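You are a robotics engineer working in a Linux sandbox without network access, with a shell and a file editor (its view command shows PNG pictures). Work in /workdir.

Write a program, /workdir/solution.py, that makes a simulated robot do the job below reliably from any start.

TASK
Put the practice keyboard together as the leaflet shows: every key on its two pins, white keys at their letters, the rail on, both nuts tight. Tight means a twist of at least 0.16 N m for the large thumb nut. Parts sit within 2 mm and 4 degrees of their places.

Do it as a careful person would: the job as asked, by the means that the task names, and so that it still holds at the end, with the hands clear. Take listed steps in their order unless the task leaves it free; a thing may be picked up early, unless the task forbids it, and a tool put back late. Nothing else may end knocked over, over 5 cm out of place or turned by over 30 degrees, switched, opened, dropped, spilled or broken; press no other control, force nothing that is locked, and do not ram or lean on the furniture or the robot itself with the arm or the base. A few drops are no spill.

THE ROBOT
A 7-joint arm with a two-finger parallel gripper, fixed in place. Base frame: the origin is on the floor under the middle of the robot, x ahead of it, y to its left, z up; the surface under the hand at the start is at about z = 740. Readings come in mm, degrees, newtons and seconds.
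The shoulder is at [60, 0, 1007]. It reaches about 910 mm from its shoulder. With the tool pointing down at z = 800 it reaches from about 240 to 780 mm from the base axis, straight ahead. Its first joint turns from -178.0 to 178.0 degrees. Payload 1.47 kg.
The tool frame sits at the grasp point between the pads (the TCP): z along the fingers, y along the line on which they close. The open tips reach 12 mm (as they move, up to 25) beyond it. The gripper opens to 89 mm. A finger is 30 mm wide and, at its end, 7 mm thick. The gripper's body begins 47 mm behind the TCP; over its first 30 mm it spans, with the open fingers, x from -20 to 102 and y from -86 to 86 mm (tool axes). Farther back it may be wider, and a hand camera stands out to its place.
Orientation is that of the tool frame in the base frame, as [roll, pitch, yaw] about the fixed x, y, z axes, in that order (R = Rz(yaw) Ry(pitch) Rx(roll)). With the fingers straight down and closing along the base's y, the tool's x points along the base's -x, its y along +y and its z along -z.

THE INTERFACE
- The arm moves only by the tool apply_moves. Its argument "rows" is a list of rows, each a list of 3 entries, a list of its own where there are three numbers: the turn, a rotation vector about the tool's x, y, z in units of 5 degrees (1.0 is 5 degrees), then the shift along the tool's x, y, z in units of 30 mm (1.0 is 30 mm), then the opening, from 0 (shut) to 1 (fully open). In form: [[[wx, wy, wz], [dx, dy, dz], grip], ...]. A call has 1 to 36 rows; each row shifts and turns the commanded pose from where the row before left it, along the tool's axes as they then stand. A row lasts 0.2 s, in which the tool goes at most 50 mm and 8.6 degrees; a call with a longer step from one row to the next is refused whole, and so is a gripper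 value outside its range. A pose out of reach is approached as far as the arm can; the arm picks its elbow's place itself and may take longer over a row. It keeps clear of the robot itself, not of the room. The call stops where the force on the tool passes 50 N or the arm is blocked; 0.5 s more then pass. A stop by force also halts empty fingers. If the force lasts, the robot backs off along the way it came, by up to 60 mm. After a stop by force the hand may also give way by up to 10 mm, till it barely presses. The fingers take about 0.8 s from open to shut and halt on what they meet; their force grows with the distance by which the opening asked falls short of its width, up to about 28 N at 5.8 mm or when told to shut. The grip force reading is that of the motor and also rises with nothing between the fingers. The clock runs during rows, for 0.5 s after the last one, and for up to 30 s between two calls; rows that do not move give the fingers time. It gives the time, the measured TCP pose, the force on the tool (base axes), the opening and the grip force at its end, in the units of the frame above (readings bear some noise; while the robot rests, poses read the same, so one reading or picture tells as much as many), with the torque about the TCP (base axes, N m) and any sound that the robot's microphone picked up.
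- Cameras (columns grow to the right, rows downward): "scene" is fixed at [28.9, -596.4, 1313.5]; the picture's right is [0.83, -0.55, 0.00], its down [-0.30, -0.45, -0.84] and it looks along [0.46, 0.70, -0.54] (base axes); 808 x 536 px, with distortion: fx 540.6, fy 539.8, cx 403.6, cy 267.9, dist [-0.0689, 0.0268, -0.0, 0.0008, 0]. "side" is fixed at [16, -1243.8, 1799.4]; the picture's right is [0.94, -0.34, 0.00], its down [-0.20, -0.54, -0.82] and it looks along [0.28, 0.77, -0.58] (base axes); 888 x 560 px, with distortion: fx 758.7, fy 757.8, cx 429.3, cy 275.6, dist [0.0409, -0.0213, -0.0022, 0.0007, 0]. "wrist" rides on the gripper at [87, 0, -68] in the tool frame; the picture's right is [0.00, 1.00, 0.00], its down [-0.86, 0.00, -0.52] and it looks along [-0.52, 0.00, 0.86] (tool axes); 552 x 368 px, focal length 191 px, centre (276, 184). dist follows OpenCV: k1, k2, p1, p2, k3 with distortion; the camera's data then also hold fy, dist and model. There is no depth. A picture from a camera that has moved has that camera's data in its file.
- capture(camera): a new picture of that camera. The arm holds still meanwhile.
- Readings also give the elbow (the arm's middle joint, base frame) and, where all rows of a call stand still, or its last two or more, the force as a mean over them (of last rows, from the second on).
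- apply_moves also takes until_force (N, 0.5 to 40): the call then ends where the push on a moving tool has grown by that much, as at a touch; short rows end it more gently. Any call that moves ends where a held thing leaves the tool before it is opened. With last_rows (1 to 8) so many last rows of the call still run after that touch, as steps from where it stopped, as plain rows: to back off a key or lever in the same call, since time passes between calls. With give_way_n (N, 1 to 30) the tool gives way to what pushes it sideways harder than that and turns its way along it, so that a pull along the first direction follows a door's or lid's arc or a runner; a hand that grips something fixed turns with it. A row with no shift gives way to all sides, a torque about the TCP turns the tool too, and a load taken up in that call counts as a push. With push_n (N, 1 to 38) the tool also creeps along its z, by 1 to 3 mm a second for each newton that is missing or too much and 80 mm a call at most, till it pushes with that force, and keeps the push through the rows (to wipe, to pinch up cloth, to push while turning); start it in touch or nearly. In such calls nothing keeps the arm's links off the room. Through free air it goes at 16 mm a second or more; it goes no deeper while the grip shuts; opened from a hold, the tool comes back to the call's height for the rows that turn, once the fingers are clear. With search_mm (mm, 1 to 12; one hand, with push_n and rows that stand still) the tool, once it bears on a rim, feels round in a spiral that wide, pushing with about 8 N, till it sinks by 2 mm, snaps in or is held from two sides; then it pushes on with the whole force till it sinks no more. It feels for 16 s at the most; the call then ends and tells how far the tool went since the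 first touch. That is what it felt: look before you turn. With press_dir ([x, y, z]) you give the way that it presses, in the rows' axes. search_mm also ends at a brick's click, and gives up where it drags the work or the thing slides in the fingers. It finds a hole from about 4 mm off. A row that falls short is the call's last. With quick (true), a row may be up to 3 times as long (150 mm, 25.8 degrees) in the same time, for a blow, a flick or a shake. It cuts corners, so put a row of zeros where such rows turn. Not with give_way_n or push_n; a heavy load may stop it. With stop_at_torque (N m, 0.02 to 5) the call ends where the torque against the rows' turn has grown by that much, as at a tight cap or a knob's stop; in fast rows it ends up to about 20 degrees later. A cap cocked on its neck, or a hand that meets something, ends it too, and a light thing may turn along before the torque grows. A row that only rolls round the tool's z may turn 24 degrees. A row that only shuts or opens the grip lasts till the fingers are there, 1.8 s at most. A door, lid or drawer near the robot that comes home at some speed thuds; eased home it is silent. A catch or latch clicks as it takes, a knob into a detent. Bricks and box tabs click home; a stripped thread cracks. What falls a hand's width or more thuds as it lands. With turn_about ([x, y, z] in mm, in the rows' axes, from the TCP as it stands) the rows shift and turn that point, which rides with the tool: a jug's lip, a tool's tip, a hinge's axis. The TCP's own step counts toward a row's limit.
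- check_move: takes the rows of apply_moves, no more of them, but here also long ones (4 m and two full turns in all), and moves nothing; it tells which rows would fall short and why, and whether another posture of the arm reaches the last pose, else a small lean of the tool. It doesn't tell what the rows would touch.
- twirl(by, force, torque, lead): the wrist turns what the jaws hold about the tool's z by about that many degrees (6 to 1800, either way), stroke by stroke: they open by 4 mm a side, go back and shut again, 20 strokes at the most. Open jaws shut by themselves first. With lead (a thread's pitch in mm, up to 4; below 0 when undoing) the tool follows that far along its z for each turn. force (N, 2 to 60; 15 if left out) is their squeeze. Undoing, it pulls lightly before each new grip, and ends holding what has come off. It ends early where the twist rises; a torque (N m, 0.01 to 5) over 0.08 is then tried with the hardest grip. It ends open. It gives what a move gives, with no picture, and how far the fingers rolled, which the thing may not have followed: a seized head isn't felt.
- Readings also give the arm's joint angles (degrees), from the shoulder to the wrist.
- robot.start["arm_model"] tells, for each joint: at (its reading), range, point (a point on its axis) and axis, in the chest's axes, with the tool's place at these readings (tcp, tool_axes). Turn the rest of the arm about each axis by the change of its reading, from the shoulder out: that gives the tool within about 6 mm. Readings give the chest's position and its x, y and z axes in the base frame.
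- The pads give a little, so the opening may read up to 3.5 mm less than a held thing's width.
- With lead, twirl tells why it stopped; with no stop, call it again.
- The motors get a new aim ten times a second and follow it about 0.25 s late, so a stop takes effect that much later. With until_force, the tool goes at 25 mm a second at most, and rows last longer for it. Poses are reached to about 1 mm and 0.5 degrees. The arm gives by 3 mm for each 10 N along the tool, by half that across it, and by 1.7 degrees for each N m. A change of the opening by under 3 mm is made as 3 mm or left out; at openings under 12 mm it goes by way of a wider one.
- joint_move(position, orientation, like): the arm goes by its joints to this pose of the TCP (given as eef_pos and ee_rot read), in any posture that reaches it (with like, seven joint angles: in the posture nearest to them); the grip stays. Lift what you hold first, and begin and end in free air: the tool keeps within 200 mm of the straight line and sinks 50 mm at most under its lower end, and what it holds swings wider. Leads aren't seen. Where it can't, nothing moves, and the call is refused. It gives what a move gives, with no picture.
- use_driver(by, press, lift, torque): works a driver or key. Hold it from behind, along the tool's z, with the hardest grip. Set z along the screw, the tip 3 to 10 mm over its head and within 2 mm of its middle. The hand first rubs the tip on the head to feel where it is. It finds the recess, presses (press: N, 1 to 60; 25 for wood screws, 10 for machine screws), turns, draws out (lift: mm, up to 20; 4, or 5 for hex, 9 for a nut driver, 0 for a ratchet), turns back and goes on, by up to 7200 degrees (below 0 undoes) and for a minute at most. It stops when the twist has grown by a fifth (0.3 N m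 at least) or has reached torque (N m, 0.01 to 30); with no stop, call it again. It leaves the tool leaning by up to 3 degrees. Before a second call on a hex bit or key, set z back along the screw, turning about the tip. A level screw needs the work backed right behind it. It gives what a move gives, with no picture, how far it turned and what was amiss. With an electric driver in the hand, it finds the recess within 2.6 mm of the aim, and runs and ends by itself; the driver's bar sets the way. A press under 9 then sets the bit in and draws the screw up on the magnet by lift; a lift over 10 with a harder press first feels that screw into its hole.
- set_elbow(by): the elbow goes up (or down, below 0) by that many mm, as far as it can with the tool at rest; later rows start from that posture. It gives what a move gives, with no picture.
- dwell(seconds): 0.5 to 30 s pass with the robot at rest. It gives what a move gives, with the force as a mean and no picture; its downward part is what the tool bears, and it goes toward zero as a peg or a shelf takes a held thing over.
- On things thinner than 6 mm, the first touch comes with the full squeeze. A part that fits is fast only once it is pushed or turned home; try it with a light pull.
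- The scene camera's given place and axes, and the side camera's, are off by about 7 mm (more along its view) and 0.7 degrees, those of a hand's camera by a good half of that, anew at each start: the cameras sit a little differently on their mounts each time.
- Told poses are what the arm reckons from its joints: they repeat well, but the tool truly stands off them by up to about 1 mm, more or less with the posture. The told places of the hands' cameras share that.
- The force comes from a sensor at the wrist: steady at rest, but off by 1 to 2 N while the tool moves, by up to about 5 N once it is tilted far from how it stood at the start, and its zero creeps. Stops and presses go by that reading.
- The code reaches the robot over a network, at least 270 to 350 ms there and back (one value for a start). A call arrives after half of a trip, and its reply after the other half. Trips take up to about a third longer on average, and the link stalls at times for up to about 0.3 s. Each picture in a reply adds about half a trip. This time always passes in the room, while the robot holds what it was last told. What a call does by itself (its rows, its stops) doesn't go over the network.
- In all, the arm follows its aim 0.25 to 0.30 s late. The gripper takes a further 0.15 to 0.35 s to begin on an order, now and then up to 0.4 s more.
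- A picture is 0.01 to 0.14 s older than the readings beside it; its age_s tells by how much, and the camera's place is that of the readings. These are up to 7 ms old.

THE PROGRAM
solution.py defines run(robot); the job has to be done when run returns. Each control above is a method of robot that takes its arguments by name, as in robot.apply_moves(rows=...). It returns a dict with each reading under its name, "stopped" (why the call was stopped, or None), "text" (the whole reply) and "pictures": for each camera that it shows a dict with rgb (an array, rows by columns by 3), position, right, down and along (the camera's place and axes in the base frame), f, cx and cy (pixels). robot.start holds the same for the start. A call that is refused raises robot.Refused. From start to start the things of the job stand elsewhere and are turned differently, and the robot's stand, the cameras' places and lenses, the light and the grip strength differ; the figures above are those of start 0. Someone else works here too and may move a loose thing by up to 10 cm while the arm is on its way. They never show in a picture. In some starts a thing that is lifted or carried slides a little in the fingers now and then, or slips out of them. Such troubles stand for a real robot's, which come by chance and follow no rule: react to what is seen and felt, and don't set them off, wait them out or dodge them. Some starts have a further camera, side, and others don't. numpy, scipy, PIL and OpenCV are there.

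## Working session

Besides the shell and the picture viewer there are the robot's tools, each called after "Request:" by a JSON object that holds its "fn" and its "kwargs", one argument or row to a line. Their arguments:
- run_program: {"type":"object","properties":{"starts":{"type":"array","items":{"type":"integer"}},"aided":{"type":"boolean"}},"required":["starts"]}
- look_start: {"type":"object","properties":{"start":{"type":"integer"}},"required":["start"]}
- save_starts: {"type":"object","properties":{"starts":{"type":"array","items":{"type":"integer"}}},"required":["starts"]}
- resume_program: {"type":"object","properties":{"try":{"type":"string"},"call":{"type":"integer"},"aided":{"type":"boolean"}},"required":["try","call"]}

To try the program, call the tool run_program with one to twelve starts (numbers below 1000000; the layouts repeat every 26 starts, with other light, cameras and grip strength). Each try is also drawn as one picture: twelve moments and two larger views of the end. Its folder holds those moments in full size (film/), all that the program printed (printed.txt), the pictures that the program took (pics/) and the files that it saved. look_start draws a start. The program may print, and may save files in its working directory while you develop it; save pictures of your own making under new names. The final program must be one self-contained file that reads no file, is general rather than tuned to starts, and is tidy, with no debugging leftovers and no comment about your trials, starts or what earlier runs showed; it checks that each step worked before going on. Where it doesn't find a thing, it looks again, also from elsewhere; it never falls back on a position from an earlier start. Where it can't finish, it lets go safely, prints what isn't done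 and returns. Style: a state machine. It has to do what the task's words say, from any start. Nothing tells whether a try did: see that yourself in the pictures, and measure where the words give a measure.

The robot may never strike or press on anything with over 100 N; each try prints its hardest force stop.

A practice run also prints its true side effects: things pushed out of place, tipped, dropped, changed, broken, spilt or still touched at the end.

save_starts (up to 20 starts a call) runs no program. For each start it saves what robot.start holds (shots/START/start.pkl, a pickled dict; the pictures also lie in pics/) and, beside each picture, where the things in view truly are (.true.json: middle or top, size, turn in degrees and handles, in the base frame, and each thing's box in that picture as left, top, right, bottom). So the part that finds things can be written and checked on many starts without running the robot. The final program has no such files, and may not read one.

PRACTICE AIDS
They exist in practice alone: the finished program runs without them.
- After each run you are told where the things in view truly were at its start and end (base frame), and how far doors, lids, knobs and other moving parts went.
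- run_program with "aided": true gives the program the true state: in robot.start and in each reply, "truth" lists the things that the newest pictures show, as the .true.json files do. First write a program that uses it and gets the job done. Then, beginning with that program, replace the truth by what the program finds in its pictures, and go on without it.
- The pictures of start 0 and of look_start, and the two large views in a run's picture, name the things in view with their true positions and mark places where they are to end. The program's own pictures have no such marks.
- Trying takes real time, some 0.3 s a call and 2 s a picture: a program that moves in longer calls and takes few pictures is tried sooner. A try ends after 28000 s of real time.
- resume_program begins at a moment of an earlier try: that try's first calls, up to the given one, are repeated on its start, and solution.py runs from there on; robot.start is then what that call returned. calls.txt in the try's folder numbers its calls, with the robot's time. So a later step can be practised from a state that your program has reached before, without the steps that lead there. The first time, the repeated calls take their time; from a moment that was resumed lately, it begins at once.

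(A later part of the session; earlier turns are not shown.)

Request:
{"fn": "resume_program", "kwargs": {
  "try": "039_start51",
  "call": 36
}}

```text
start 51: the program ran to its end; ended at 345 s after 133 calls; force stops 0; side effects: none; picture: runs/045_start51/film.png
truly, at the start (base frame, mm): key frame middle [425.0, 69.0, 779.0], turned -93.0 degrees; white c key middle [422.0, -195.0, 753.0], turned -87.0 degrees; black key middle [400.0, 289.0, 755.0], turned -90.0 degrees; white d key middle [469.0, 513.0, 753.0], turned -85.0 degrees; black key middle [431.0, -393.0, 755.0], turned -97.0 degrees; white e key middle [352.0, 386.0, 753.0], turned -95.0 degrees; white f key middle [468.0, -298.0, 753.0], turned -90.0 degrees; black key middle [460.0, -91.0, 755.0], turned -88.0 degrees; white g key middle [372.0, 230.0, 753.0], turned -86.0 degrees; black key middle [391.0, -251.0, 755.0], turned -88.0 degrees; white a key middle [385.0, -128.0, 753.0], turned -89.0 degrees; black key middle [411.0, 449.0, 755.0], turned -88.0 degrees; white b key middle [379.0, 333.0, 753.0], turned -91.0 degrees; key stop rail middle [590.0, 358.0, 747.0], turned -99.0 degrees; large thumb nut middle [611.0, -84.0, 746.0], turned -74.0 degrees; large thumb nut middle [661.0, -181.0, 746.0], turned -178.0 degrees
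truly, at the end (base frame, mm): key frame middle [425.0, 69.0, 779.0], turned -93.0 degrees; white c key middle [422.0, -195.0, 753.0], turned -87.0 degrees; black key middle [456.0, 129.0, 783.0], turned -93.0 degrees; white d key middle [469.0, 513.0, 753.0], turned -85.0 degrees; black key middle [453.0, 60.0, 783.0], turned -93.0 degrees; white e key middle [352.0, 386.0, 753.0], turned -95.0 degrees; white f key middle [468.0, -298.0, 753.0], turned -90.0 degrees; black key middle [472.0, 581.0, 746.0], turned -92.0 degrees; white g key middle [372.0, 230.0, 753.0], turned -86.0 degrees; black key middle [451.0, 33.0, 783.0], turned -93.0 degrees; white a key middle [385.0, -128.0, 753.0], turned -89.0 degrees; black key middle [455.0, 101.0, 783.0], turned -93.0 degrees; white b key middle [379.0, 333.0, 753.0], turned -91.0 degrees; key stop rail middle [590.0, 358.0, 747.0], turned -99.0 degrees; large thumb nut middle [611.0, -84.0, 746.0], turned -74.0 degrees; large thumb nut middle [661.0, -181.0, 746.0], turned -178.0 degrees
```

```bash
cd /workdir/dev; R=$(basename $(ls -d ../runs/0*_start51 | tail -1)); grep -vE "\[pic|<apply_moves: stopped in row [0-9]+: the force|  over|  track|  down|  frame|brought" ../runs/$R/log.txt | sed 's/  */ /g' | awk '/^#/{printf "\n%s %s",$1,$3; next} {printf " |%s",substr($0,1,110)}' | cut -c1-220
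```

```text
 |TOPPLE 42 False
#36 SET_DOWN | set [ 20. 530. -0.15] [-0.31 0.21 0.29 0.3 0.02 0.17] 0.3620407781677386 [ 1.1 -0.6 -1. ] 12.0
#41 LOOK_AROUND | F[70, -359, 3]3.3 C[19, -258, 6]3.3 D[32, 448, 7]3.3 G[-52, 162, 7]3.3 nut[193, -144, 3]3.3 nut[248, -238, 3]
#45 CHOOSE | grasp 0.0 0 [ 3. 0. -42.4 0. 0. 0. ] [-36.21 219.77 2.79]
#45 APPROACH | confirm 0:100/100/96 [-1.01 -1.49 0.01] 96
#48 PICK | grip 12.0 27.5 [-0.2 0. 0. ]
#53 CARRY
#54 ALIGN | hand [-0.01 -0.13 0.11 0.16 -0.15 -0.05] 0.93 1.0 75
#55 PUT_ON | insert [ 0.04 0.36 0.53 0.23 -0.05 -0.13] [-0.1 -0.2 -0.7] [0.02, 0.01, 0.01] 12.0
#58 CHECK | rest [-0.18 0.25 0.92 0.16 -0.58 -0.12] [-0.15 0.47 -0.1 ] 1.0 1.0 96
#61 CHOOSE | grasp 0.0 0 [ 3. 0. -42.4 0. 0. 0. ] [ -17.64 -320.38 4.42]
#61 APPROACH | confirm 0:100/100/96 [-0.84 -0.36 0.06] 96
#65 PICK | grip 12.3 28.3 [-0.1 0.3 0.5] |TOPPLE -42 False
#70 SET_DOWN | set [ 20. -540. 0.07] [ 0.55 0.58 0.84 -0.1 -0.16 0.03] 0.23284840004168927 [-0.7 0.9 1.4] 12.0
#74 LOOK_AROUND | F[70, -359, 3]3.3 C[19, -258, 6]3.3 D[32, 448, 7]3.3 G[-51, 162, 7]3.3 nut[193, -144, 3]3.3 nut[248, -238, 3]
#78 CHOOSE | grasp 0.0 0 [ 3. 0. -42.4 0. 0. 0. ] [-33.23 378.89 4.53]
#78 APPROACH | confirm 0:100/100/96 [-0.01 -0.17 -0. ] 96
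#81 PICK | grip 12.0 27.5 [-0.2 0.2 0.4]
#86 CARRY
#87 ALIGN | hand [ 0.02 -0.17 0.2 0. 0.04 -0.06] 0.86 1.0 69
#88 PUT_ON | insert [-0.42 0.39 0.58 0.13 0.14 0.17] [-0.4 0.4 -0.3] [-0.05, -0.04, 0.01] 12.0
#91 CHECK | rest [ 0.02 0.5 1.25 0.29 -0.63 0.07] [0.04 0.38 0.15] 1.0 1.0 96
#94 CHOOSE | grasp 0.0 0 [ 3. 0. -42.4 0. 0. 0. ] [ 28.04 -460.52 -4.33]
#94 APPROACH | confirm 0:100/100/96 [-0.59 -0.11 -0.12] 96
#98 PICK | grip 12.0 27.6 [-0.5 0.3 0.9] |FAKE FRAME
#103 CARRY
#104 ALIGN | hand [ 0.38 -0.12 0.19 0.1 0.05 -0.08] 0.95 1.0 76
#105 FOLLOW_FRAME
#112 CARRY
#113 ALIGN | hand [ 0.08 -0.08 0.09 0.03 -0.09 0.05] 0.82 1.0 66
#114 PUT_ON | insert [-0.01 -0.29 0.06 -0.01 -0.13 -0.13] [-0.4 0.4 -0.3] [-0.08, -0.05, 0.02] 12.0
#117 CHECK | rest [-0.04 -0.13 0.81 -0.28 -0.36 -0.08] [-0.04 0.02 0.18] 1.0 1.0 96 |[-0.09 0.03 0. 0. 0. 0.08]
#120 CHOOSE | grasp 0.5 1 [ -0. -29.71 -29.51 -7.85 -7.85 -89.75] [ 18.66 -528.59 0.52]
#120 APPROACH | confirm 1:100/100/96 [0.52 0.02 0.05] 96
#124 PICK | grip 24.0 28.0 [-0.1 0.4 0.6]
#129 SET_DOWN | set [ 20. -310. 0.] [ 0.3 -0.38 0.27 -0.1 0.06 0.1 ] -0.2986463137544888 [ 0.8 -0.2 -1.9] 24.0
#133 LOOK_AROUND | F[69, -359, 2]3.3 C[18, -259, 6]3.3 D[33, 448, 7]3.3 G[-51, 162, 7]3.3 nut[193, -144, 3]3.3 nut[247, -239, 3]
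#137 CHOOSE | grasp 0.0 0 [ 3. 0. -42.4 0. 0. 0. ] [ 20.24 -318.42 0.25]
#137 APPROACH | confirm 0:100/100/96 [-0.55 -0.11 -0.2 ] 96
#140 PICK | grip 12.0 28.5 [-0.4 0.2 0.1]
#145 CARRY
#146 ALIGN | hand [-0.02 -0.21 0.2 0.11 0.03 -0.07] 0.88 1.0 71
#147 PUT_ON | insert [-0.03 -0.06 0.36 -0.19 0.01 0.17] [-0.5 0.5 -0.3] [-0.04, -0.04, -0.01] 12.0 |FAKE CHECK
#150 CHECK | rest [-0.18 0.08 0.46 0.2 -0.45 -0.34] [-0.14 0.69 -0.32] 1.0 1.0 96 | rest [-0.49 -0.15 0.31 -0.31 -0.21 -0.11] [-0.49 0.06 -0.05] 0.99 0.96 95
#156 RETAKE | grip 12.0 28.2 [-1. 0.4 1. ]
#161 CARRY
#162 ALIGN | hand [-0.69 0.03 -2.66 -0.01 -0.2 0.02] 0.82 1.0 66
#163 PUT_ON | insert [-0.15 -0.34 0.33 0.07 0.09 0.13] [-0.2 0.2 -0.4] [-0.02, -0.03, 0.0] 12.0
#166 CHECK | rest [-0.14 -0.07 0.95 -0.01 -0.99 -0.03] [-0.13 -0.01 -0.77] 1.0 1.0 96
```

```bash
cd /workdir/dev; wc -l src/*.py; cat mk.sh; cat dbg.py; grep -n "log(" src/*.py | wc -l
```

```text
   91 src/a_geometry.py
  272 src/b_models.py
  360 src/c_view.py
  170 src/d_arm.py
  294 src/e_plan.py
  363 src/f_job.py
 1550 total
#!/bin/bash
cd /workdir/dev; cat src/*.py "$@" > /workdir/solution.py; python -m py_compile /workdir/solution.py && wc -l /workdir/solution.py


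# ---- development hooks
import pickle as _pk, base64 as _b64
np.set_printoptions(precision=2, suppress=True, linewidth=170)
_LOG, _SNAP, _RESUME = [], [], None
_look = Arm.look
_TXT = open('log.txt', 'w')
def log(*a): print(*a, file=_TXT, flush=True)
def _dbg_look(self):
    v = _look(self)
    _LOG.append(dict(rgb=v.rgb.astype(np.uint8), f=v.focal, cx=v.centre[0] + .5, cy=v.centre[1] + .5, tool=v.tool, opening=v.opening, mount=self.mount, clock=self.reading['clock'], truth=self.robot.truth))
    log(f'   [pic {len(_LOG) - 1}]')
    return v
Arm.look = _dbg_look
class _Proxy:
    def __init__(self, robot): self._r, self.n, self.start, self.Refused, self.truth = robot, 0, robot.start, robot.Refused, None
    def __getattr__(self, name):
        f = getattr(self._r, name)
        def g(**k):
            self.n += 1; r = f(**k)
            self.truth = r.pop('truth', None)
            if r.get('stopped'): log(f'    <{name}: {r["stopped"][:110]}>')
            snd = [l for l in r['text'].split('\n') if 'sound' in l or 'heard' in l]
            if snd: log('    <sound>', snd)
            return r
        return g
def _enc(o, seen):
    if id(o) in seen: return ('ref', seen[id(o)])
    if isinstance(o, State): return ('state', o.name)
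    if isinstance(o, _Proxy): return ('robot',)
    if type(o).__name__ in ('Job', 'Arm', 'Bench', 'Kinematics', 'Step', 'Grasp', 'Part'):
        seen[id(o)] = k = len(seen)
        return ('obj', k, type(o).__name__, {a: _enc(b, seen) for a, b in vars(o).items() if a not in ('reading', 'assembly')})
    if isinstance(o, Counter): return ('counter', {k.name: v for k, v in o.items()})
    if isinstance(o, list): return ('list', [_enc(x, seen) for x in o])
    if isinstance(o, np.ndarray) and o.dtype == bool: return ('bits', np.packbits(o), o.shape)
    return ('raw', o.copy() if hasattr(o, 'copy') else o)
def _dec(e, seen, robot):
    if e[0] == 'ref': return seen[e[1]]
    if e[0] == 'state': return State[e[1]]
    if e[0] == 'counter': return Counter({State[k]: v for k, v in e[1].items()})
    if e[0] == 'robot': return robot
    if e[0] == 'list': return [_dec(x, seen, robot) for x in e[1]]
    if e[0] == 'bits': return np.unpackbits(e[1]).reshape(e[2]) > 0
    if e[0] == 'raw': return e[1]
    o = seen[e[1]] = object.__new__(globals()[e[2]]); vars(o).update({a: _dec(b, seen, robot) for a, b in e[3].items()}); return o
def _hook(name):
    f = getattr(Job, name)
    def g(self):
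        _SNAP.append((name.upper(), self.robot.n, self.arm.reading['clock'], _pk.dumps(_enc(self, {}))))
        log(f"#{self.robot.n} {self.arm.reading['clock']:.0f}s {name.upper()}", self.todo[0].name if self.todo else '')
        return f(self)
    setattr(Job, name, g)
for _s in State:
    if hasattr(Job, _s.name.lower()): _hook(_s.name.lower())
def run(robot):
    robot = _Proxy(robot); job = Job(robot)
    try:
        if _RESUME:
            state, n, blob = _RESUME; fresh = job
            job = _dec(_pk.loads(_b64.b64decode(blob)), {}, robot); job.arm.reading = robot.start; robot.n = n
            for a, b in ((job, fresh), (job.arm, fresh.arm), (job.bench, fresh.bench)):
                for k, v in vars(b).items(): vars(a).setdefault(k, v)
            for p in job.bench.parts + job.bench.mistaken + ([job.grasp.part] if job.grasp else []): vars(p).setdefault('lie', 0)
            job.bench.assembly = assembly_model(FRAME, [(s.rest, s.model) for s in job.bench.done])
            if 'experiment' in globals(): experiment(job)
            else: job.run(State[state])
        else:
            job.run()
    finally:
        _pk.dump(dict(views=_LOG, frame=job.bench.frame, leaflet=job.bench.leaflet, snaps=_SNAP), open('log.pkl', 'wb'))
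22
```

```bash
cd /workdir/dev; cat src/a_geometry.py src/b_models.py
```

```text
"""Puts the practice keyboard together: black keys, white keys, the stop rail and the two thumb nuts.

Everything is found with the wrist camera. Parts are spotted by their colours and then measured by fitting
the edges of a model to the picture. Lengths are in mm and angles in degrees; poses are 4 x 4 matrices.
"""
import math
from collections import Counter
from dataclasses import dataclass, field, replace
from enum import Enum, auto
from functools import cached_property, lru_cache
from itertools import product

import cv2
import numpy as np
from scipy.spatial.transform import Rotation

# ---------------------------------------------------------------------------------------------- geometry

X, Y, Z = np.eye(3)
TABLE_Z = 740.0
FULL_OPENING, TIP, FINGER_HALF = 88.8, 25.4, 15.0


def pose(position=(0, 0, 0), axes=np.eye(3)):
    result = np.eye(4)
    result[:3, :3], result[:3, 3] = axes, position
    return result


def shift(x=0.0, y=0.0, z=0.0):
    return pose((x, y, z))


def turn(axis, degrees):
    return pose(axes=Rotation.from_rotvec(np.multiply(axis, degrees), degrees=True).as_matrix())


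def twist(step):
    """The pose for a shift and a rotation vector, given as six numbers."""
    return pose(step[:3], Rotation.from_rotvec(step[3:], degrees=True).as_matrix())


def between(a, b):
    """The shift and the rotation vector that lead from pose a to pose b, in a's axes."""
    step = inverse(a) @ b
    return np.r_[step[:3, 3], Rotation.from_matrix(step[:3, :3]).as_rotvec(degrees=True)]


def inverse(p):
    return pose(-p[:3, :3].T @ p[:3, 3], p[:3, :3].T)


def place(p, points):
    return np.asarray(points, float) @ p[:3, :3].T + p[:3, 3]


def heading(p):
    return math.degrees(math.atan2(p[1, 0], p[0, 0]))


def wrap(degrees):
    return (degrees + 180) % 360 - 180


def on_table(x, y, degrees=0.0):
    return shift(x, y, TABLE_Z) @ turn(Z, degrees)


def flat(p):
    """The nearest pose that stands level on the table."""
    return on_table(*p[:2, 3], heading(p))


def raised(p, height):
    return shift(z=height) @ p


def grid(xs, ys, zs):
    return np.array([(x, y, z) for x in np.atleast_1d(xs) for y in np.atleast_1d(ys) for z in np.atleast_1d(zs)], float)


def corners(box):
    return grid(*zip(*box))


DOWN = turn(X, 180)


def tips_at(x, y, z, spin=0.0, pitch=0.0, roll=0.0):
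    """A pose of the tool with its fingertips round a point. A pitch above 0 lifts the camera."""
    return shift(x, y, z) @ turn(Z, spin) @ DOWN @ turn(Y, pitch) @ turn(X, roll) @ shift(z=-TIP)


# ------------------------------------------------------------------------------------------------ models
# In the frame and in a key, x runs from the front to the back, y to the left and z up from the underside.
# A key's origin lies under its balance hole. The rail lies along its own x.

RED, GREEN, BLUE = np.eye(3)
GREY = np.ones(3) / 3
ALWAYS, FACING, OUTLINE = 0, 1, -1
TABLE, WOOD, SHADE, IVORY, BLACK, LEAD, MAHOGANY, FELT, BRASS = (1 << bit for bit in range(9))
DARK = BLACK | LEAD | SHADE


@dataclass(eq=False)
class Model:
    """edges: rows of point, tangent, outward normal, the colour in which the inside is brighter, and when it shows.
    patches: groups of points, each with the colours expected there; a search starts from the first point.
    boxes: the solid, each box as its lowest and highest corner. turns: the headings that look different."""
    edges: np.ndarray
    patches: list
    boxes: list
    turns: float = 360.0

    @cached_property
    def core(self):
        """Points along the middle of the boxes."""
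        return np.vstack([grid(np.arange(low[0] + 4, high[0], 8), (low[1] + high[1]) / 2, (low[2] + high[2]) / 2)
                          for low, high in self.boxes])


def line(a, b, outward, colour, count, shows=ALWAYS):
    a, b = np.array(a, float), np.array(b, float)
    points = a + np.outer((np.arange(count) + 0.5) / count, b - a)
    return np.c_[points, np.tile(np.r_[(b - a) / np.linalg.norm(b - a), outward, colour, shows], (count, 1))]


def ring(centre, radius, colour, count=12, shows=ALWAYS):
    angles = (np.arange(count) + 0.5) * 2 * np.pi / count
    outward = np.c_[np.cos(angles), np.sin(angles), np.zeros(count)]
    return np.c_[centre + radius * outward, np.cross(Z, outward), outward, np.tile(np.r_[colour, shows], (count, 1))]


def sides(front, back, half, z, colour, count, middle=0.0, shows=ALWAYS):
    return np.vstack([line((front, middle + s * half, z), (back, middle + s * half, z), s * Y, colour, count, shows)
                      for s in (1, -1)])


def across(x, half, z, outward, colour, count, middle=0.0, shows=ALWAYS):
    return line((x, middle - half, z), (x, middle + half, z), outward * X, colour, count, shows)


def moved(at, edges):
    points, tangents, normals, looks = np.hsplit(edges, [3, 6, 9])
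    return np.c_[place(at, points), tangents @ at[:3, :3].T, normals @ at[:3, :3].T, looks]


@dataclass(frozen=True)
class Seat:
    """Where a key belongs: its balance pin, and its front pin."""
    letter: str
    x: float
    y: float
    front_x: float
    front_y: float


SHARP = "black"
BLACK_SEATS = [Seat(SHARP, 27.5, y, -66.5, y) for y in (61.1, 32.9, -8.39, -35.25, -62.11)]
WHITE_SEATS = [Seat(letter, 11.5, y, -110.5, 70.5 - 23.5 * i)
               for i, (letter, y) in enumerate(zip("CDEFGAB", (75.2, 47.0, 18.8, 5.04, -21.82, -48.68, -75.54)))]
HEAD_OFFSET = {seat.letter: seat.front_y - seat.y for seat in WHITE_SEATS}
LETTER_HUE = dict(C=(-8, 21), D=(26, 12), E=(54, 15), F=(128, 38), G=(191, 22), A=(230, 16), B=(280, 32))
DISC_X = -123.6
KEY_WIDTH = 12.4
KEY_REST = 27.5
PIN_TOP = 59.0
CHEEK_TOP = 51.0
STUD_X, STUD_Y, STUD_TOP = -11.6, 96.1, 77.0
RAIL_LENGTH, RAIL_WIDTH, RAIL_HEIGHT = 216.0, 15.0, 14.0
NUT_RADIUS, NUT_HEIGHT, NUT_BORE, NUT_LEAD = 12.4, 12.0, 6.0, 1.0
COLLAR_RADIUS, COLLAR_HEIGHT = 7.5, 3.0
THREAD_LENGTH = STUD_TOP - NUT_BORE - CHEEK_TOP - RAIL_HEIGHT
LEAFLET_HALF, LEAFLET_LEAN = 213.0, 30.0


def frame_model():
    seats = BLACK_SEATS + WHITE_SEATS
    edges = [ring((s.front_x, s.front_y, 19.06), 6.07, -RED) for s in seats]
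    edges += [ring((s.x, s.y, 27.23), 5.05, -GREEN) for s in seats]
    for front, back, z in ((-124.2, -53.1, 17.0), (1.5, 37.1, 25.5)):
        edges += [across(front, 75, z, -1, GREEN, 24), across(back, 75, z, 1, GREEN, 24)]
    edges += [across(135.7, 75, 25.6, 1, GREEN - RED, 24), across(-146.5, 75, 33.2, -1, RED - BLUE, 24, shows=OUTLINE)]
    edges.append(sides(-138, 138, 107.6, CHEEK_TOP, RED - BLUE, 40, shows=OUTLINE))
    for s in (1, -1):
        edges += [across(end * 146.6, 8, CHEEK_TOP, end, RED - BLUE, 6, s * 96, OUTLINE) for end in (1, -1)]
    row = np.linspace(-60, 60, 7)
    patches = [(grid(122, np.roll(row, 4), 27), FELT), (grid(-89, row, 18), WOOD | IVORY | SHADE),
               (grid((-20, 70), row, 10), MAHOGANY | BLACK),
               (grid(np.linspace(-130, 130, 6), 96, CHEEK_TOP), MAHOGANY),
               (grid(np.linspace(-130, 130, 6), -96, CHEEK_TOP), MAHOGANY)]
    boxes = [((-146, 85, 0), (146, 107, 51)), ((-146, -107, 0), (146, -85, 51)),
             ((-146, -85, 0), (-140, 85, 33)), ((138, -85, 0), (146, 85, 33)), ((-140, -85, 0), (138, 85, 8))]
    boxes += [((STUD_X - 3, y - 3, 51), (STUD_X + 3, y + 3, STUD_TOP)) for y in (STUD_Y, -STUD_Y)]
    return Model(np.vstack(edges), patches, boxes)


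def assembly_model(frame, parts):
    """The frame with the parts on it, given as (pose, model) pairs. Keys hide its felt, so it is spotted by its cheeks."""
    edges = [frame.edges] + [moved(at, model.edges) for at, model in parts]
    boxes = frame.boxes + [np.sort(place(at, box), axis=0) for at, model in parts for box in model.boxes]
    length = np.roll(np.linspace(-138, 138, 7), 4)
    patches = [(grid(length, s * 96, CHEEK_TOP), MAHOGANY) for s in (1, -1)]
    patches += [(grid(length, (-135, 135), 30), ~MAHOGANY)]
    patches += [(grid(s * np.array([162, 170]), (-96, 96), 40), ~MAHOGANY) for s in (1, -1)]
    return Model(np.vstack(edges), patches, boxes)


def key_model(letter):
    half = KEY_WIDTH / 2
    lead, tail = (76.4, 110) if letter == SHARP else (92.5, 126)
    edges = [sides(17, lead - 4, half, 18, RED, 20), sides(-11, 11, half - 0.1, 26.8, RED, 6),
             ring((0, 0, 26.8), 2.0, -RED), across(lead, 4, 18, -1, BLUE - RED, 8, shows=FACING),
             across(lead, 4, 23, -1, BLUE - RED, 8, shows=OUTLINE)]
    boxes = [((-12, -5.5, 0), (12, 5.5, 26)), ((lead + 1, -5, 0), (tail - 4, 5, 22))]
    patches = [(np.vstack([(40, 0, 18), grid(np.linspace(22, lead - 7, 5), (-2.5, 2.5), 18)]), WOOD),
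               (grid(lead + np.array([4, 15, 26]), (-1.5, 1.5), 23), LEAD)]
    if letter == SHARP:
        edges += [sides(-46, -17, half, 18, RED, 8), across(-50, 3.5, 18, 1, -RED, 8, shows=FACING),
                  across(-50, 3.5, 31, 1, -RED, 8, shows=OUTLINE)]
        boxes += [((-110, -5.5, 0), (tail, 5.5, 17)), ((-108, -4.5, 0), (-51, 4.5, 30))]
        patches += [(grid((-38, -29, -20), (-2, 2), 18), WOOD),
                    (grid((-54, -64, -75), (-1.5, 1.5), 31), DARK),
                    (grid((-86, -95, -104), (-1.5, 1.5), 31), DARK)]
    else:
        head = HEAD_OFFSET[letter]
        edges += [sides(-92, -34, half, 19.5, GREEN, 16), across(-32.4, 4, 19.5, 1, BLUE, 8),
                  sides(-143, -97, 11.3, 19.5, GREEN, 12, head), across(-145.5, 9, 19.5, -1, GREEN, 6, head),
                  ring((DISC_X, head, 19.5), 7.8, -1.5 * GREY)]
        boxes += [((-96, -5.5, 0), (tail, 5.5, 17)), ((-144, head - 10.5, 0), (-96, head + 10.5, 18.5))]
        patches += [(grid(np.linspace(-90, -36, 5), (-2.5, 2.5), 19.5), IVORY),
                    (grid((-141, -136, -108, -101), (head - 3, head + 3), 19.5), IVORY)]
    return Model(np.vstack(edges), patches, boxes)


def fallen_key_model(letter, side):
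    """A key on its side, with its top toward that side of y and the middle of its stick over x."""
    def along(front, back, height, z, colour, count, shows=ALWAYS):
        y = side * (height - 9)
        return line((front, y, z), (back, y, z), np.sign(y) * Y, colour, count, shows)

    def box(front, back, heights, low=0.0, high=KEY_WIDTH - 0.7):
        return np.sort([(front, side * (heights[0] - 9), low), (back, side * (heights[1] - 9), high)], axis=0)

    top = KEY_WIDTH
    front, lead, tail = (-110, 76.4, 110) if letter == SHARP else (-145, 92.5, 126)
    edges = [along(-92, tail - 2, 0, top, RED, 30), along(15, lead - 4, 18, top, RED, 14),
             along(-11, 11, 26.8, top, RED, 8), across(tail, 8, top, 1, RED, 8)]
    edges += [across(end * 12, 3, top, end, RED, 6, side * 13.5) for end in (1, -1)]
    boxes = [box(max(front, -110), tail - 1, (0.5, 17.3)), box(-11.5, 11.5, (17, 26))]
    patches = [(np.vstack([(40, 0, top), grid(np.linspace(-85, tail - 8, 8), (-4, 4), top)]), WOOD),
               (grid((-7, 0, 7), side * np.array([12.5, 14.5]), top), WOOD),
               (grid((front - 16, front - 10, tail + 10, tail + 16), (-4, 4), top / 2), ~WOOD)]
    if letter == SHARP:
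        edges += [along(-106, -15, 18, top, RED, 16), across(front, 8, top, -1, RED, 8)]
        boxes.append(box(-108, -51, (17, 30), 1.5, top - 1.5))
        patches.append((grid(np.linspace(-100, -58, 4), side * np.array([13, 17]), top - 1.5), DARK))
    else:
        head = top / 2 + 11.3 - side * HEAD_OFFSET[letter]
        edges += [along(-90, -35, 19.5, top, GREEN, 10), along(-143, -98, 0, head, RED, 8),
                  along(-143, -98, 19.5, head, GREEN, 8), across(front, 8, head, -1, RED, 8)]
        boxes.append(box(-144, -97, (0.5, 18.5), head - 22.6, head - 0.7))
        patches.append((grid(np.linspace(-138, -102, 4), (-4, 4), head), WOOD))
    return Model(np.vstack(edges), patches, boxes)


def rail_model(fallen=False):
    """Where the rail has fallen on its side, its holes look sideways."""
    end, half, top = (RAIL_LENGTH / 2, RAIL_HEIGHT / 2, RAIL_WIDTH) if fallen else (RAIL_LENGTH / 2, RAIL_WIDTH / 2, RAIL_HEIGHT)
    edges = [sides(2 - end, end - 2, half, top, RED - BLUE, 30, shows=OUTLINE)]
    edges.append(sides(2 - end, end - 2, half, 0, RED - BLUE, 15, shows=FACING))
    for s in (1, -1):
        edges += [across(s * end, 6, top, s, RED - BLUE, 5, shows=OUTLINE), across(s * end, 6, 0, s, RED - BLUE, 5, shows=FACING)]
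        edges += [] if fallen else [ring((s * STUD_Y, 0, top), 3.5, -2 * RED)]
    patches = [(grid((0, -20, 20, -40, 40), (0, -3, 3), top), MAHOGANY)]
    patches += [(grid(s * np.array([60, 75, 88, 104]), (-3, 3), top), MAHOGANY) for s in (1, -1)]
    patches += [(grid(np.linspace(-95, 95, 8), s * 22, top / 2), ~MAHOGANY) for s in (1, -1)]
    patches += [(grid(s * np.array([118, 124]), (-3, 3), top / 2), ~MAHOGANY) for s in (1, -1)]
    return Model(np.vstack(edges), patches, [((1 - end, 0.6 - half, 0.3), (end - 1, half - 0.6, top - 0.6))], 180.0)


def nut_model(flipped=False):
    """The nut stands on its collar. Where it is flipped, the collar shows on top."""
    top, rim = (0, 0, NUT_HEIGHT), (0, 0, NUT_HEIGHT - COLLAR_HEIGHT * flipped)
    edges = [ring(rim, NUT_RADIUS, RED - BLUE, 28, OUTLINE), ring(rim, NUT_RADIUS, RED, 14, FACING), ring(top, 2.95, -RED, 16)]
    if flipped:
        edges += [ring(top, COLLAR_RADIUS, RED, 14, FACING), ring(rim, COLLAR_RADIUS, -RED, 14, FACING)]
    patches = [(ring(rim, 8, RED)[:, :3], BRASS | WOOD),
               (ring((0, 0, NUT_HEIGHT / 2), 22, RED)[:, :3], ~(BRASS | WOOD | SHADE))]
    return Model(np.vstack(edges), patches, [((-8, -8, 0.5), (8, 8, rim[2] - 0.5))], 1.0)


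def nut_on_edge_model():
    """The nut standing on its rim like a wheel, with its collar toward +y."""
    def arc(y, radius, outward):
        edges = moved(shift(0, y, NUT_RADIUS) @ turn(X, 90), ring((0, 0, 0), radius, RED - BLUE, 32, OUTLINE))
        edges[:, 6:9] = outward * Y
        return edges[edges[:, 2] > NUT_RADIUS + 0.4 * radius]

    half = NUT_HEIGHT / 2
    edges = [arc(-half, NUT_RADIUS, -1), arc(half, COLLAR_RADIUS, 1)]
    edges += [across(s * NUT_RADIUS, 3.5, NUT_RADIUS, s, RED - BLUE, 4, -1.5) for s in (1, -1)]
    patches = [(grid((0, -4, 4, -8, 8), (-1.5, -3.5, 0.5), 22), BRASS | WOOD | SHADE),
               (grid((-10, 0, 10), (-17, 17), NUT_RADIUS), TABLE), (grid((-22, 22), (-4, 0, 4), NUT_RADIUS), TABLE)]
    return Model(np.vstack(edges), patches, [((-8, 0.5 - half, 0.5), (8, half - COLLAR_HEIGHT - 0.5, 21))])


def leaflet_model():
    """The leaflet leans back on its foot. Its origin is the middle of its lower edge."""
    half, row, up = LEAFLET_HALF, np.roll(np.linspace(-195, 195, 13), 7), turn(Y, LEAFLET_LEAN)[:3, 2]
    edges = [across(0, half - 5, 0, -1, RED, 40)]
    edges += [line(s * half * Y, s * half * Y + 120 * up, s * Y, RED, 10) for s in (1, -1)]
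    patches = [(grid(2, row, 5), IVORY), (grid(-12, row, 0), ~IVORY)]
    for s in (1, -1):
        patches += [(grid(2, s * np.array([190, 197, 204]), 5), IVORY), (grid(0, s * np.array([220, 227, 234]), 0), TABLE)]
    return Model(np.vstack(edges), patches, [])


@dataclass(eq=False)
class Posture:
    """A way in which a part can lie on the table. The model shows it so, and stands off a level pose by base.
    Fingers that close across it, at any of the places along it, meet its width.
    turnings: the ways to bring it nearer upright, each as the tool's pose on it, the width that the fingers
    meet there, and the turn that the tool then makes."""
    model: Model
    width: float
    places: tuple = (0,)
    turnings: list = field(default_factory=list)
    base: np.ndarray = field(default_factory=pose)


def key_postures(letter):
    """A fallen key is taken by the two ends of its button and swung up. A white one rests on its head and its tail."""
    postures = [Posture(key_model(letter), KEY_WIDTH, (0, -30, 30, -60, 60))]
    for side in (1, -1):
        slope = 0.0 if letter == SHARP else (5.1 + side * HEAD_OFFSET[letter]) / 222
        swing_up = tips_at(0, side * 25.3, 4.5 - 60 * slope, side * 90, -10), 24.0, turn(Y, 75)
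        postures.append(Posture(fallen_key_model(letter, side), 18.0, (30, -30, 50), [swing_up],
                                shift(z=126 * slope) @ turn(Y, math.degrees(slope))))
    return postures


def rail_postures():
    """A fallen rail is taken by its upper edge and rolled till it tips onto the next face."""
    places = (0, -30, 30, -60, 60)
    rolls = [(tips_at(0, 0, 10.8, spin), RAIL_HEIGHT, turn(X, roll)) for spin in (0, 180) for roll in (55, -55)]
    return [Posture(rail_model(), RAIL_WIDTH, places), Posture(rail_model(fallen=True), RAIL_HEIGHT, places, rolls)]


def nut_postures():
    """A flipped nut is stood on its rim, and from there it is tipped onto its collar."""
    stand = [(turn(Z, spin) @ tips_at(8.8, 0, 15.4, 0, 63), 2 * NUT_RADIUS, turn(Y, -82)) for spin in range(0, 360, 30)]
    tip = [(tips_at(0, 0, 16, spin), NUT_HEIGHT, turn(X, roll)) for spin, roll in ((0, -42), (180, 42))]
    return [Posture(nut_model(), 2 * NUT_RADIUS), Posture(nut_model(flipped=True), 2 * NUT_RADIUS, turnings=stand),
            Posture(nut_on_edge_model(), NUT_HEIGHT, turnings=tip)]


FRAME, LEAFLET = frame_model(), leaflet_model()
LEAFLET_BODY = replace(LEAFLET, boxes=[((-2, -LEAFLET_HALF - 1, 0), (165, LEAFLET_HALF + 1, 320))])
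RAIL, NUT = "rail", "nut"
UPRIGHT, ON_EDGE = 0, 2
POSTURES = {RAIL: rail_postures(), NUT: nut_postures(), **{letter: key_postures(letter) for letter in [SHARP, *HEAD_OFFSET]}}
MODELS = {name: postures[UPRIGHT].model for name, postures in POSTURES.items()}
```

```bash
cd /workdir/dev; cat src/c_view.py
```

```text
# ------------------------------------------------------------------------------------------------ vision

NOMINAL_MOUNT = shift(86.54, 0, -67.8) @ turn(Y, -31.136) @ turn(Z, 90)


def hand_boxes(opening):
    """The fingers, their links and the gripper's body, in the tool's axes."""
    inner, tip = opening / 2, 25.5 - 13 * max(0.0, (opening - 30) / 59) ** 2
    right = [((-14, inner + 0.5, tip - 45), (14, inner + 8, tip)), ((-11, inner + 2, tip - 45), (11, inner + 15, tip - 10)),
             ((-14, inner + 3, tip - 60), (14, inner + 21, tip - 36)), ((-14, inner + 3, -60), (14, inner + 32, tip - 55)),
             ((-14, inner + 3, -70), (14, inner + 60, tip - 70))]
    left = [((x0, -y1, z0), (x1, -y0, z1)) for (x0, y0, z0), (x1, y1, z1) in right]
    return right + left + [((-40, -55, -80), (38, 55, -50))]


class View:
    """A picture of the wrist camera, with the pose of the tool and the camera's place on it."""

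    def __init__(self, picture, tool, opening, mount):
        self.rgb = picture["rgb"].astype(np.float32)
        self.focal, self.centre = picture["f"], np.array([picture["cx"], picture["cy"]]) - 0.5
        self.tool, self.opening, self.chances = tool, opening, {}
        self.remount(mount)

    def remount(self, mount):
        self.camera = self.tool @ mount
        self.eye = self.camera[:3, 3]
        self.clear = np.zeros(self.rgb.shape[:2], bool)
        self.clear[3:-3, 3:-3] = True
        self.clear &= ~self.silhouette((self.tool, box) for box in hand_boxes(self.opening))

    @cached_property
    def colours(self):
        """For each pixel, the kinds of surface that it may show. The table, which is the bluest thing, sets the scale."""
        sample = self.rgb[self.clear & (self.rgb.sum(2) > 150)][::7] + 1
        blueness = np.log(sample[:, 2] / sample[:, 0])
        table = np.median(sample[np.abs(blueness - np.percentile(blueness, 95) + 0.06) < 0.1], axis=0)
        red, light, blue = np.log((self.rgb + 4) / (table + 3)).transpose(2, 0, 1)
        red, blue = red - light, blue - light
        kinds = {TABLE: (abs(red + 0.04) < 0.1) & (blue > -0.09) & (abs(light + 0.3) < 0.7),
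                 WOOD: (abs(red - 0.27) < 0.14) & (abs(blue + 0.46) < 0.23) & (light > -0.2),
                 SHADE: (abs(red - 0.3) < 0.16) & (blue < -1.3 * red) & (light <= 0.1),
                 IVORY: (abs(red - 0.11) < 0.1) & (blue > -0.26) & (light > 0.3),
                 BLACK: light < -1.0,
                 LEAD: (abs(red - 0.15) < 0.1) & (blue > -0.3) & (light < 0.25),
                 MAHOGANY: (red > 0.25) & (blue > -1.7 * red) & (light < 0),
                 FELT: (red < -0.22) & (blue < -0.3),
                 BRASS: (abs(red - 0.32) < 0.12) & (blue < -0.65) & (light > -0.5)}
        return sum(mask * kind for kind, mask in kinds.items()).astype(np.int16)

    def chance(self, kinds):
        """For each pixel: 1 where it shows one of these kinds of surface, 0 where not, and a half where it is hidden."""
        if kinds not in self.chances:
            self.chances[kinds] = np.where(self.clear, (self.colours & kinds) != 0, 0.5).astype(np.float32)
        return self.chances[kinds]

    @cached_property
    def table(self):
        """The pixels within the table's outline."""
        blue = cv2.morphologyEx((self.chance(TABLE) == 1).astype(np.uint8), cv2.MORPH_OPEN, np.ones((7, 7)))
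        _, labels, stats, _ = cv2.connectedComponentsWithStats(blue)
        wide = np.argwhere((stats[labels, cv2.CC_STAT_AREA] > 1000) & (blue > 0))[:, ::-1].astype(np.int32)
        return cv2.fillConvexPoly(np.zeros_like(blue), cv2.convexHull(wide), 1) > 0 if len(wide) else blue > 0

    def is_near(self, points):
        """Which points are seen steeply enough to tell much about them."""
        return np.linalg.norm(points[:, :2] - self.eye[:2], axis=1) < 1.7 * (self.eye[2] - points[:, 2])

    def project(self, points):
        local = (points - self.eye) @ self.camera[:3, :3]
        return self.focal * local[..., :2] / np.maximum(local[..., 2:], 1.0) + self.centre

    def on_level(self, pixels, z):
        """The points at height z that show at these pixels."""
        rays = np.c_[(pixels - self.centre) / self.focal, np.ones(len(pixels))] @ self.camera[:3, :3].T
        return self.eye + rays * ((z - self.eye[2]) / np.minimum(rays[:, 2], -1e-3))[:, None]

    def silhouette(self, boxes):
        """The pixels that these boxes cover, each given with its pose."""
        mask = np.zeros(self.rgb.shape[:2], np.uint8)
        for at, box in boxes:
            cv2.fillConvexPoly(mask, cv2.convexHull(self.project(place(at, corners(box))).round().astype(np.int32)), 1)
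        return mask > 0

    def beside(self, solids):
        """The pixels that neither the hand nor these (pose, model) pairs cover."""
        return self.clear & ~self.silhouette((at, box) for at, model in solids for box in model.boxes)

    def lookup(self, image, points):
        """The values of an image that has the picture's size, where these points show."""
        pixels = self.project(points).round().astype(int)
        return image[np.clip(pixels[..., 1], 0, image.shape[0] - 1), np.clip(pixels[..., 0], 0, image.shape[1] - 1)]

    def sees(self, points, solids=()):
        """Which points are in the picture, and hidden neither by the hand nor by the (pose, model) pairs given."""
        seen = self.lookup(self.clear, points)
        for at, model in solids:
            local = place(inverse(at), points)
            rays = place(inverse(at), self.eye) - local
            rays[np.abs(rays) < 1e-9] = 1e-9
            for low, high in model.boxes:
                a, b = (low - local) / rays, (high - local) / rays
                enter, leave = np.minimum(a, b).max(1), np.maximum(a, b).min(1)
                seen &= (leave <= np.maximum(enter, 0)) | (enter >= 1)
        return seen

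    def find_edges(self, at, edges, reach, solids):
        """Looks for the edges across their expected places. Gives which are in view, which were found, where, and
        their normals in the picture."""
        points = place(at, edges[:, :3])
        tangent, outward = edges[:, 3:6] @ at[:3, :3].T, edges[:, 6:9] @ at[:3, :3].T
        facing = np.sign(((self.eye - points) * outward).sum(1))
        seen = self.sees(points, solids) & (edges[:, 12] * facing >= 0)
        pixels = self.project(points)
        along = self.project(points + 0.1 * tangent) - pixels
        along /= np.linalg.norm(along, axis=1, keepdims=True) + 1e-12
        normal = np.c_[-along[:, 1], along[:, 0]]
        normal *= np.sign(((self.project(points + 0.1 * outward) - pixels) * normal).sum(1, keepdims=True))
        steps = np.arange(-reach - 1.5, reach + 1.51, 0.25)
        probes = (pixels[:, None, None] + steps[:, None, None] * normal[:, None, None]
                  + np.array([[-1.0], [0.0], [1.0]]) * along[:, None, None]).reshape(len(edges), -1, 2).astype(np.float32)
        colours = cv2.remap(self.rgb, probes, None, cv2.INTER_LINEAR).reshape(len(edges), len(steps), 3, 3).mean(2)
        profile = (colours * edges[:, None, 9:12]).sum(2)
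        drop, steps = (profile[:, :-6] + profile[:, 1:-5] - profile[:, 5:-1] - profile[:, 6:]) / 2, steps[3:-3]
        best = np.argmax((drop * np.exp(-0.35 * (steps / reach) ** 2))[:, 1:-1], axis=1) + 1
        before, peak, after = (drop[np.arange(len(edges)), best + i] for i in (-1, 0, 1))
        offset = steps[best] + np.clip((before - after) / np.minimum(before - 2 * peak + after, -1e-6), -2, 2) / 8
        found = seen & (peak > 7) & (np.abs(offset) < reach)
        return seen, found, pixels + offset[:, None] * normal, normal


@dataclass
class Fit:
    """match is the share of the edges in view that lie where they should; lengthwise is that share among those that
    tell the model's place along its x."""
    at: np.ndarray
    mount: np.ndarray
    match: float
    lengthwise: float
    count: int

    @property
    def evidence(self):
        """How many more edges speak for the fit than against it."""
        return self.count * (2 - 1 / max(self.match, 0.01))


def fit(views, model, at, spread, reaches=(4, 2.5, 1.5), solids=(), mount=None, mount_spread=(0,) * 6):
    """Moves a model from its expected pose till its edges lie on those in the views. spread tells how far it may
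    be off along and about its own axes; the same goes for the camera's mount, if that is to be found as well."""
    spread = np.maximum(np.r_[spread, mount_spread], 1e-4)
    moved = np.zeros(12)
    for reach in reaches:
        now = at @ twist(moved[:6])
        found = [view.find_edges(now, model.edges, reach, [(now, model), *solids]) for view in views]
        for _ in range(4):
            slopes, errors = [], []
            for view, (_, ok, target, normal) in zip(views, found):
                relative = inverse(view.camera) @ at @ twist(moved[:6])
                points, normal = model.edges[ok, :3], normal[ok]
                local = place(relative, points)
                ray = local[:, :2] / local[:, 2:]
                errors.append(((view.focal * ray + view.centre - target[ok]) * normal).sum(1))
                slope = np.c_[normal, -(normal * ray).sum(1)] * view.focal / local[:, 2:]
                own = slope @ relative[:3, :3]
                slopes.append(np.c_[own, np.radians(np.cross(points, own)), -slope, -np.radians(np.cross(local, slope))])
            slopes, errors = np.vstack(slopes), np.concatenate(errors)
            weights = 1 / (1 + (3 * errors / reach) ** 2) / 0.6 ** 2
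            moved -= np.linalg.solve(slopes.T @ (slopes * weights[:, None]) + np.diag(spread ** -2),
                                     slopes.T @ (weights * errors) + moved / spread ** 2)
            if mount is not None:
                for view in views:
                    view.remount(mount @ twist(moved[6:]))
    seen, good = (np.concatenate([result[i] for result in found]) for i in (0, 1))
    good[good] = np.abs(errors) < 0.8
    ends = seen & np.tile(np.abs(model.edges[:, 6]) > 0.7, len(views))
    return Fit(at @ twist(moved[:6]), None if mount is None else mount @ twist(moved[6:]),
               good.sum() / max(seen.sum(), 1), good[ends].sum() / max(ends.sum(), 1), good.sum())


def colour_score(view, model, poses, spare=0):
    """How well the colours fit the model at each of these poses, from 0 to 1. The spare worst patches don't count."""
    shares = [view.lookup(view.chance(kinds), points @ poses[:, :3, :3].transpose(0, 2, 1) + poses[:, None, :3, 3]).mean(1)
              for points, kinds in model.patches]
    shares = np.sort(shares, axis=0)[spare:]
    return (shares.mean(0) + shares[0]) / 2


def search(view, model, base=on_table(0, 0), least=0.66, most=14, headings=None, where=True, lenient=False):
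    """The poses at which the model may lie in the view, best first. base gives its height and tilt, where the
    pixels to try. A lenient search allows for a patch that glare or shadow has spoilt."""
    anchor, spare = place(base, model.patches[0][0][0]), int(lenient and len(model.patches) > 3)
    seeds = view.on_level(np.argwhere((view.chance(model.patches[0][1]) == 1) & where)[:, ::-1], anchor[2])
    seeds = np.unique((seeds[view.is_near(seeds)] * (1, 1, 0) / 3).round(), axis=0) * 3
    found = []
    for angle in np.arange(*(headings or (0, model.turns)), 2.5):
        turned, spots, misses = turn(Z, angle) @ shift(-anchor[0], -anchor[1]) @ base, seeds, np.zeros(len(seeds))
        for points, kinds in model.patches[::-1]:
            probes = place(turned, points[len(points) // 4::len(points) // 2])
            misses += ~view.lookup(view.chance(kinds), probes + spots[:, None]).any(1)
            spots, misses = spots[misses <= spare], misses[misses <= spare]
        found.append(np.tile(turned, (len(spots), 1, 1)))
        found[-1][:, :3, 3] += spots
    poses = np.concatenate(found)
    scores = colour_score(view, model, poses, spare)
    best = []
    while len(best) < most and len(scores) and scores.max() >= least:
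        top = poses[scores.argmax()]
        offsets = np.abs((poses[:, :3, 3] - top[:3, 3]) @ top[:3, :3])
        alike = (offsets < (24, 14, 14)).all(1) & (poses[:, :3, 0] @ top[:3, 0] > 0.95)
        ties = poses[alike & (scores > scores.max() - 0.03)]
        best.append(pose(ties[:, :3, 3].mean(0), Rotation.from_matrix(ties[:, :3, :3]).mean().as_matrix()))
        poses, scores = poses[~alike], scores[~alike]
    return best


def find_frame(view, model, headings=None, solids=(), lenient=False):
    """The frame's pose in a view, or None."""
    fits = []
    for at, x in product(search(view, model, most=3, headings=headings, lenient=lenient), (0, -18, 18, -36, 36)):
        rough = fit([view], model, at @ shift(x), (10, 8, 3, 0.3, 0.3, 4), (9, 5), solids)
        fits.append(fit([view], model, rough.at, (4, 4, 3, 0.3, 0.3, 1), (5, 3, 1.5), solids))
    best = max(fits, key=lambda found: found.match, default=None)
    return flat(best.at) if best and best.match > 0.6 else None


def find_leaflet(view):
    fits = [fit([view], LEAFLET, at, (6, 6, 0, 0, 0, 2), (8, 5, 3, 1.5)) for at in search(view, LEAFLET, most=3, least=0.8)]
    return next((found.at for found in fits if found.match > 0.65 and found.count > 25), None)


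def find_held(view, model, expected):
    """Fits a part that lies between the fingers. It may have slid or tipped; of two fits as good, the nearer one counts."""
    def merit(found):
        return found.match + found.lengthwise - 0.004 * np.abs(between(expected, found.at)).sum()

    fits = []
    for x, z, pitch in product((0, -8, 8), (0, -5), (0, -5, 5, -12, 12)):
        fits += [fit([view], model, expected @ shift(x, 0, z) @ turn(Y, pitch),
                     (4, 0.5, sink, 0.5, 2, 0.5 * (model.turns > 1)), (8, 6, 4, 2.5, 1.5)) for sink in (0.3, 2)]
        best = max(fits, key=merit)
        if min(best.match, best.lengthwise) > 0.8:
            break
    return best


def find_leaning(view, model, level, solids):
    """Fits a part that may lie partly on something else, near the level pose at which it seems to lie."""
    starts = (level @ shift(z=z) @ turn(Y, pitch) for z, pitch in product((8, 18), (0, -7, 7)))
    fits = [fit([view], model, start, (8, 8, 8, 4, 5, 3), (14, 9, 6, 4, 2.5, 1.5), solids) for start in starts]
    return max(fits, key=lambda found: min(found.match, found.lengthwise))


def letter_misfit(view, at, letter, solids=()):
    """How far the hue of the disc on the key at this pose is from that letter's; 1 is still fine. None if hidden."""
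    head = HEAD_OFFSET[letter]
    disc = place(at, np.vstack([ring((DISC_X, head, 19.5), radius, RED, 16)[:, :3] for radius in (3, 4.5, 6)]))
    ivory = place(at, grid((-110, -106, -102), head + np.array([-4, 0, 4]), 19.5))
    disc, ivory = (view.lookup(view.rgb, points[view.sees(points, solids)]) for points in (disc, ivory))
    if len(disc) < 32 or len(ivory) < 5:
        return None
    tint = disc[np.argsort(disc.min(1))[:len(disc) // 3]].mean(0) / (np.median(ivory, axis=0) + 1)
    hue, saturation, _ = cv2.cvtColor(tint.astype(np.float32)[None, None], cv2.COLOR_RGB2HSV)[0, 0]
    return abs(wrap(hue - LETTER_HUE[letter][0])) / LETTER_HUE[letter][1] + 2 * (saturation < 0.1)


def read_letter(view, at, spread, solids):
    """Tries each white key at about this pose. Gives the letter that fits by its outline and hue, or None, and the fit."""
    fits = {letter: fit([view], MODELS[letter], at, spread, solids=solids) for letter in HEAD_OFFSET}
    order = sorted(fits, key=lambda letter: -fits[letter].match)
    for letter in order:
        misfit = letter_misfit(view, fits[letter].at, letter, solids)
        if misfit is not None and misfit < 1 and fits[letter].match > fits[order[0]].match - 0.04:
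            return letter, fits[letter]
    return None, fits[order[0]]


@dataclass(eq=False)
class Part:
    """A loose part as last seen. A white key whose letter has not been read has no name. lie picks its posture."""
    name: str
    at: np.ndarray
    lie: int = UPRIGHT
    trust: float = 0.0

    @property
    def posture(self):
        return POSTURES[self.name or "D"][self.lie]

    @property
    def model(self):
        return self.posture.model

    @property
    def solid(self):
        return self.at, self.model

    @property
    def play(self):
        """How far it may be off along and about its axes when it is looked at again."""
        return np.array([4, 4, 0, 0, 0, 3 * (self.model.turns > 1)])

    def lookalikes(self):
        """The part as it is thought to lie, and in the postures that look much the same from afar."""
        if self.name not in (RAIL, NUT):
            return [self]
        return [self] + [Part(self.name, self.at @ turn(Z, spin), lie, self.trust) for lie, posture in enumerate(POSTURES[self.name])
                         for spin in np.arange(0, posture.model.turns, 180) if spin or lie != self.lie]

    def footprint(self):
        """Points all over the piece of table that it takes up, with a margin."""
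        low, high = np.min(self.model.boxes, axis=(0, 1)), np.max(self.model.boxes, axis=(0, 1))
        return place(self.at, grid(np.arange(low[0] - 6, high[0] + 8, 3), np.arange(low[1] - 6, high[1] + 8, 3), 0))

    def is_like(self, other):
        return (self.name, self.lie) == (other.name, other.lie) \
            and np.abs(place(self.at, self.model.core).mean(0) - place(other.at, other.model.core).mean(0)).max() < 6

    def overlaps(self, other):
        gaps = distance_to(other.solid, place(self.at, self.model.core))
        return (gaps < max(2, self.posture.width / 2 - 5.5)).mean() > 0.25


def distance_to(solid, points):
    at, model = solid
    local = place(inverse(at), points)
    return np.min([np.linalg.norm(local - np.clip(local, low, high), axis=1) for low, high in model.boxes], axis=0)


def distinct(parts):
    """Of parts that take up the same room, only the most trusted one is real."""
    kept = []
    for part in sorted(parts, key=lambda p: -p.trust):
        if not any(part.overlaps(other) for other in kept):
            kept.append(part)
    return kept


def find_parts(view, solids, sought, lenient):
    """What may be keys, the rail and nuts on the table, beside the (pose, model) pairs given. The sought kind
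    of part is also looked for in the postures in which it may have fallen. Where the search is lenient, edges
    that fit well make up for odd colours."""
    kinds = [(name, UPRIGHT) for name in (SHARP, None, RAIL, NUT)]
    kinds += [(sought, lie) for lie in {RAIL: (), NUT: (ON_EDGE,)}.get(sought, (1, 2))]
    parts, where = [], view.table & view.beside(solids)
    for name, lie in kinds:
        posture = POSTURES[name or "D"][lie]
        for at in search(view, posture.model, on_table(0, 0) @ posture.base, where=where, lenient=lenient):
            part = Part(name, at, lie)
            if name is None:
                part.name, found = read_letter(view, at, part.play, solids)
            else:
                found = fit([view], part.model, at, part.play, solids=solids)
            score = colour_score(view, part.model, found.at[None])[0]
            likely = (score > 0.72 and found.match > 0.45) or (lenient and found.match > 0.8)
            if likely and view.sees(place(found.at, part.model.core), solids).mean() > 0.4:
                parts.append(Part(part.name, found.at, lie, 2 * score + found.match + 0.3 * bool(part.name)))
    return parts
```

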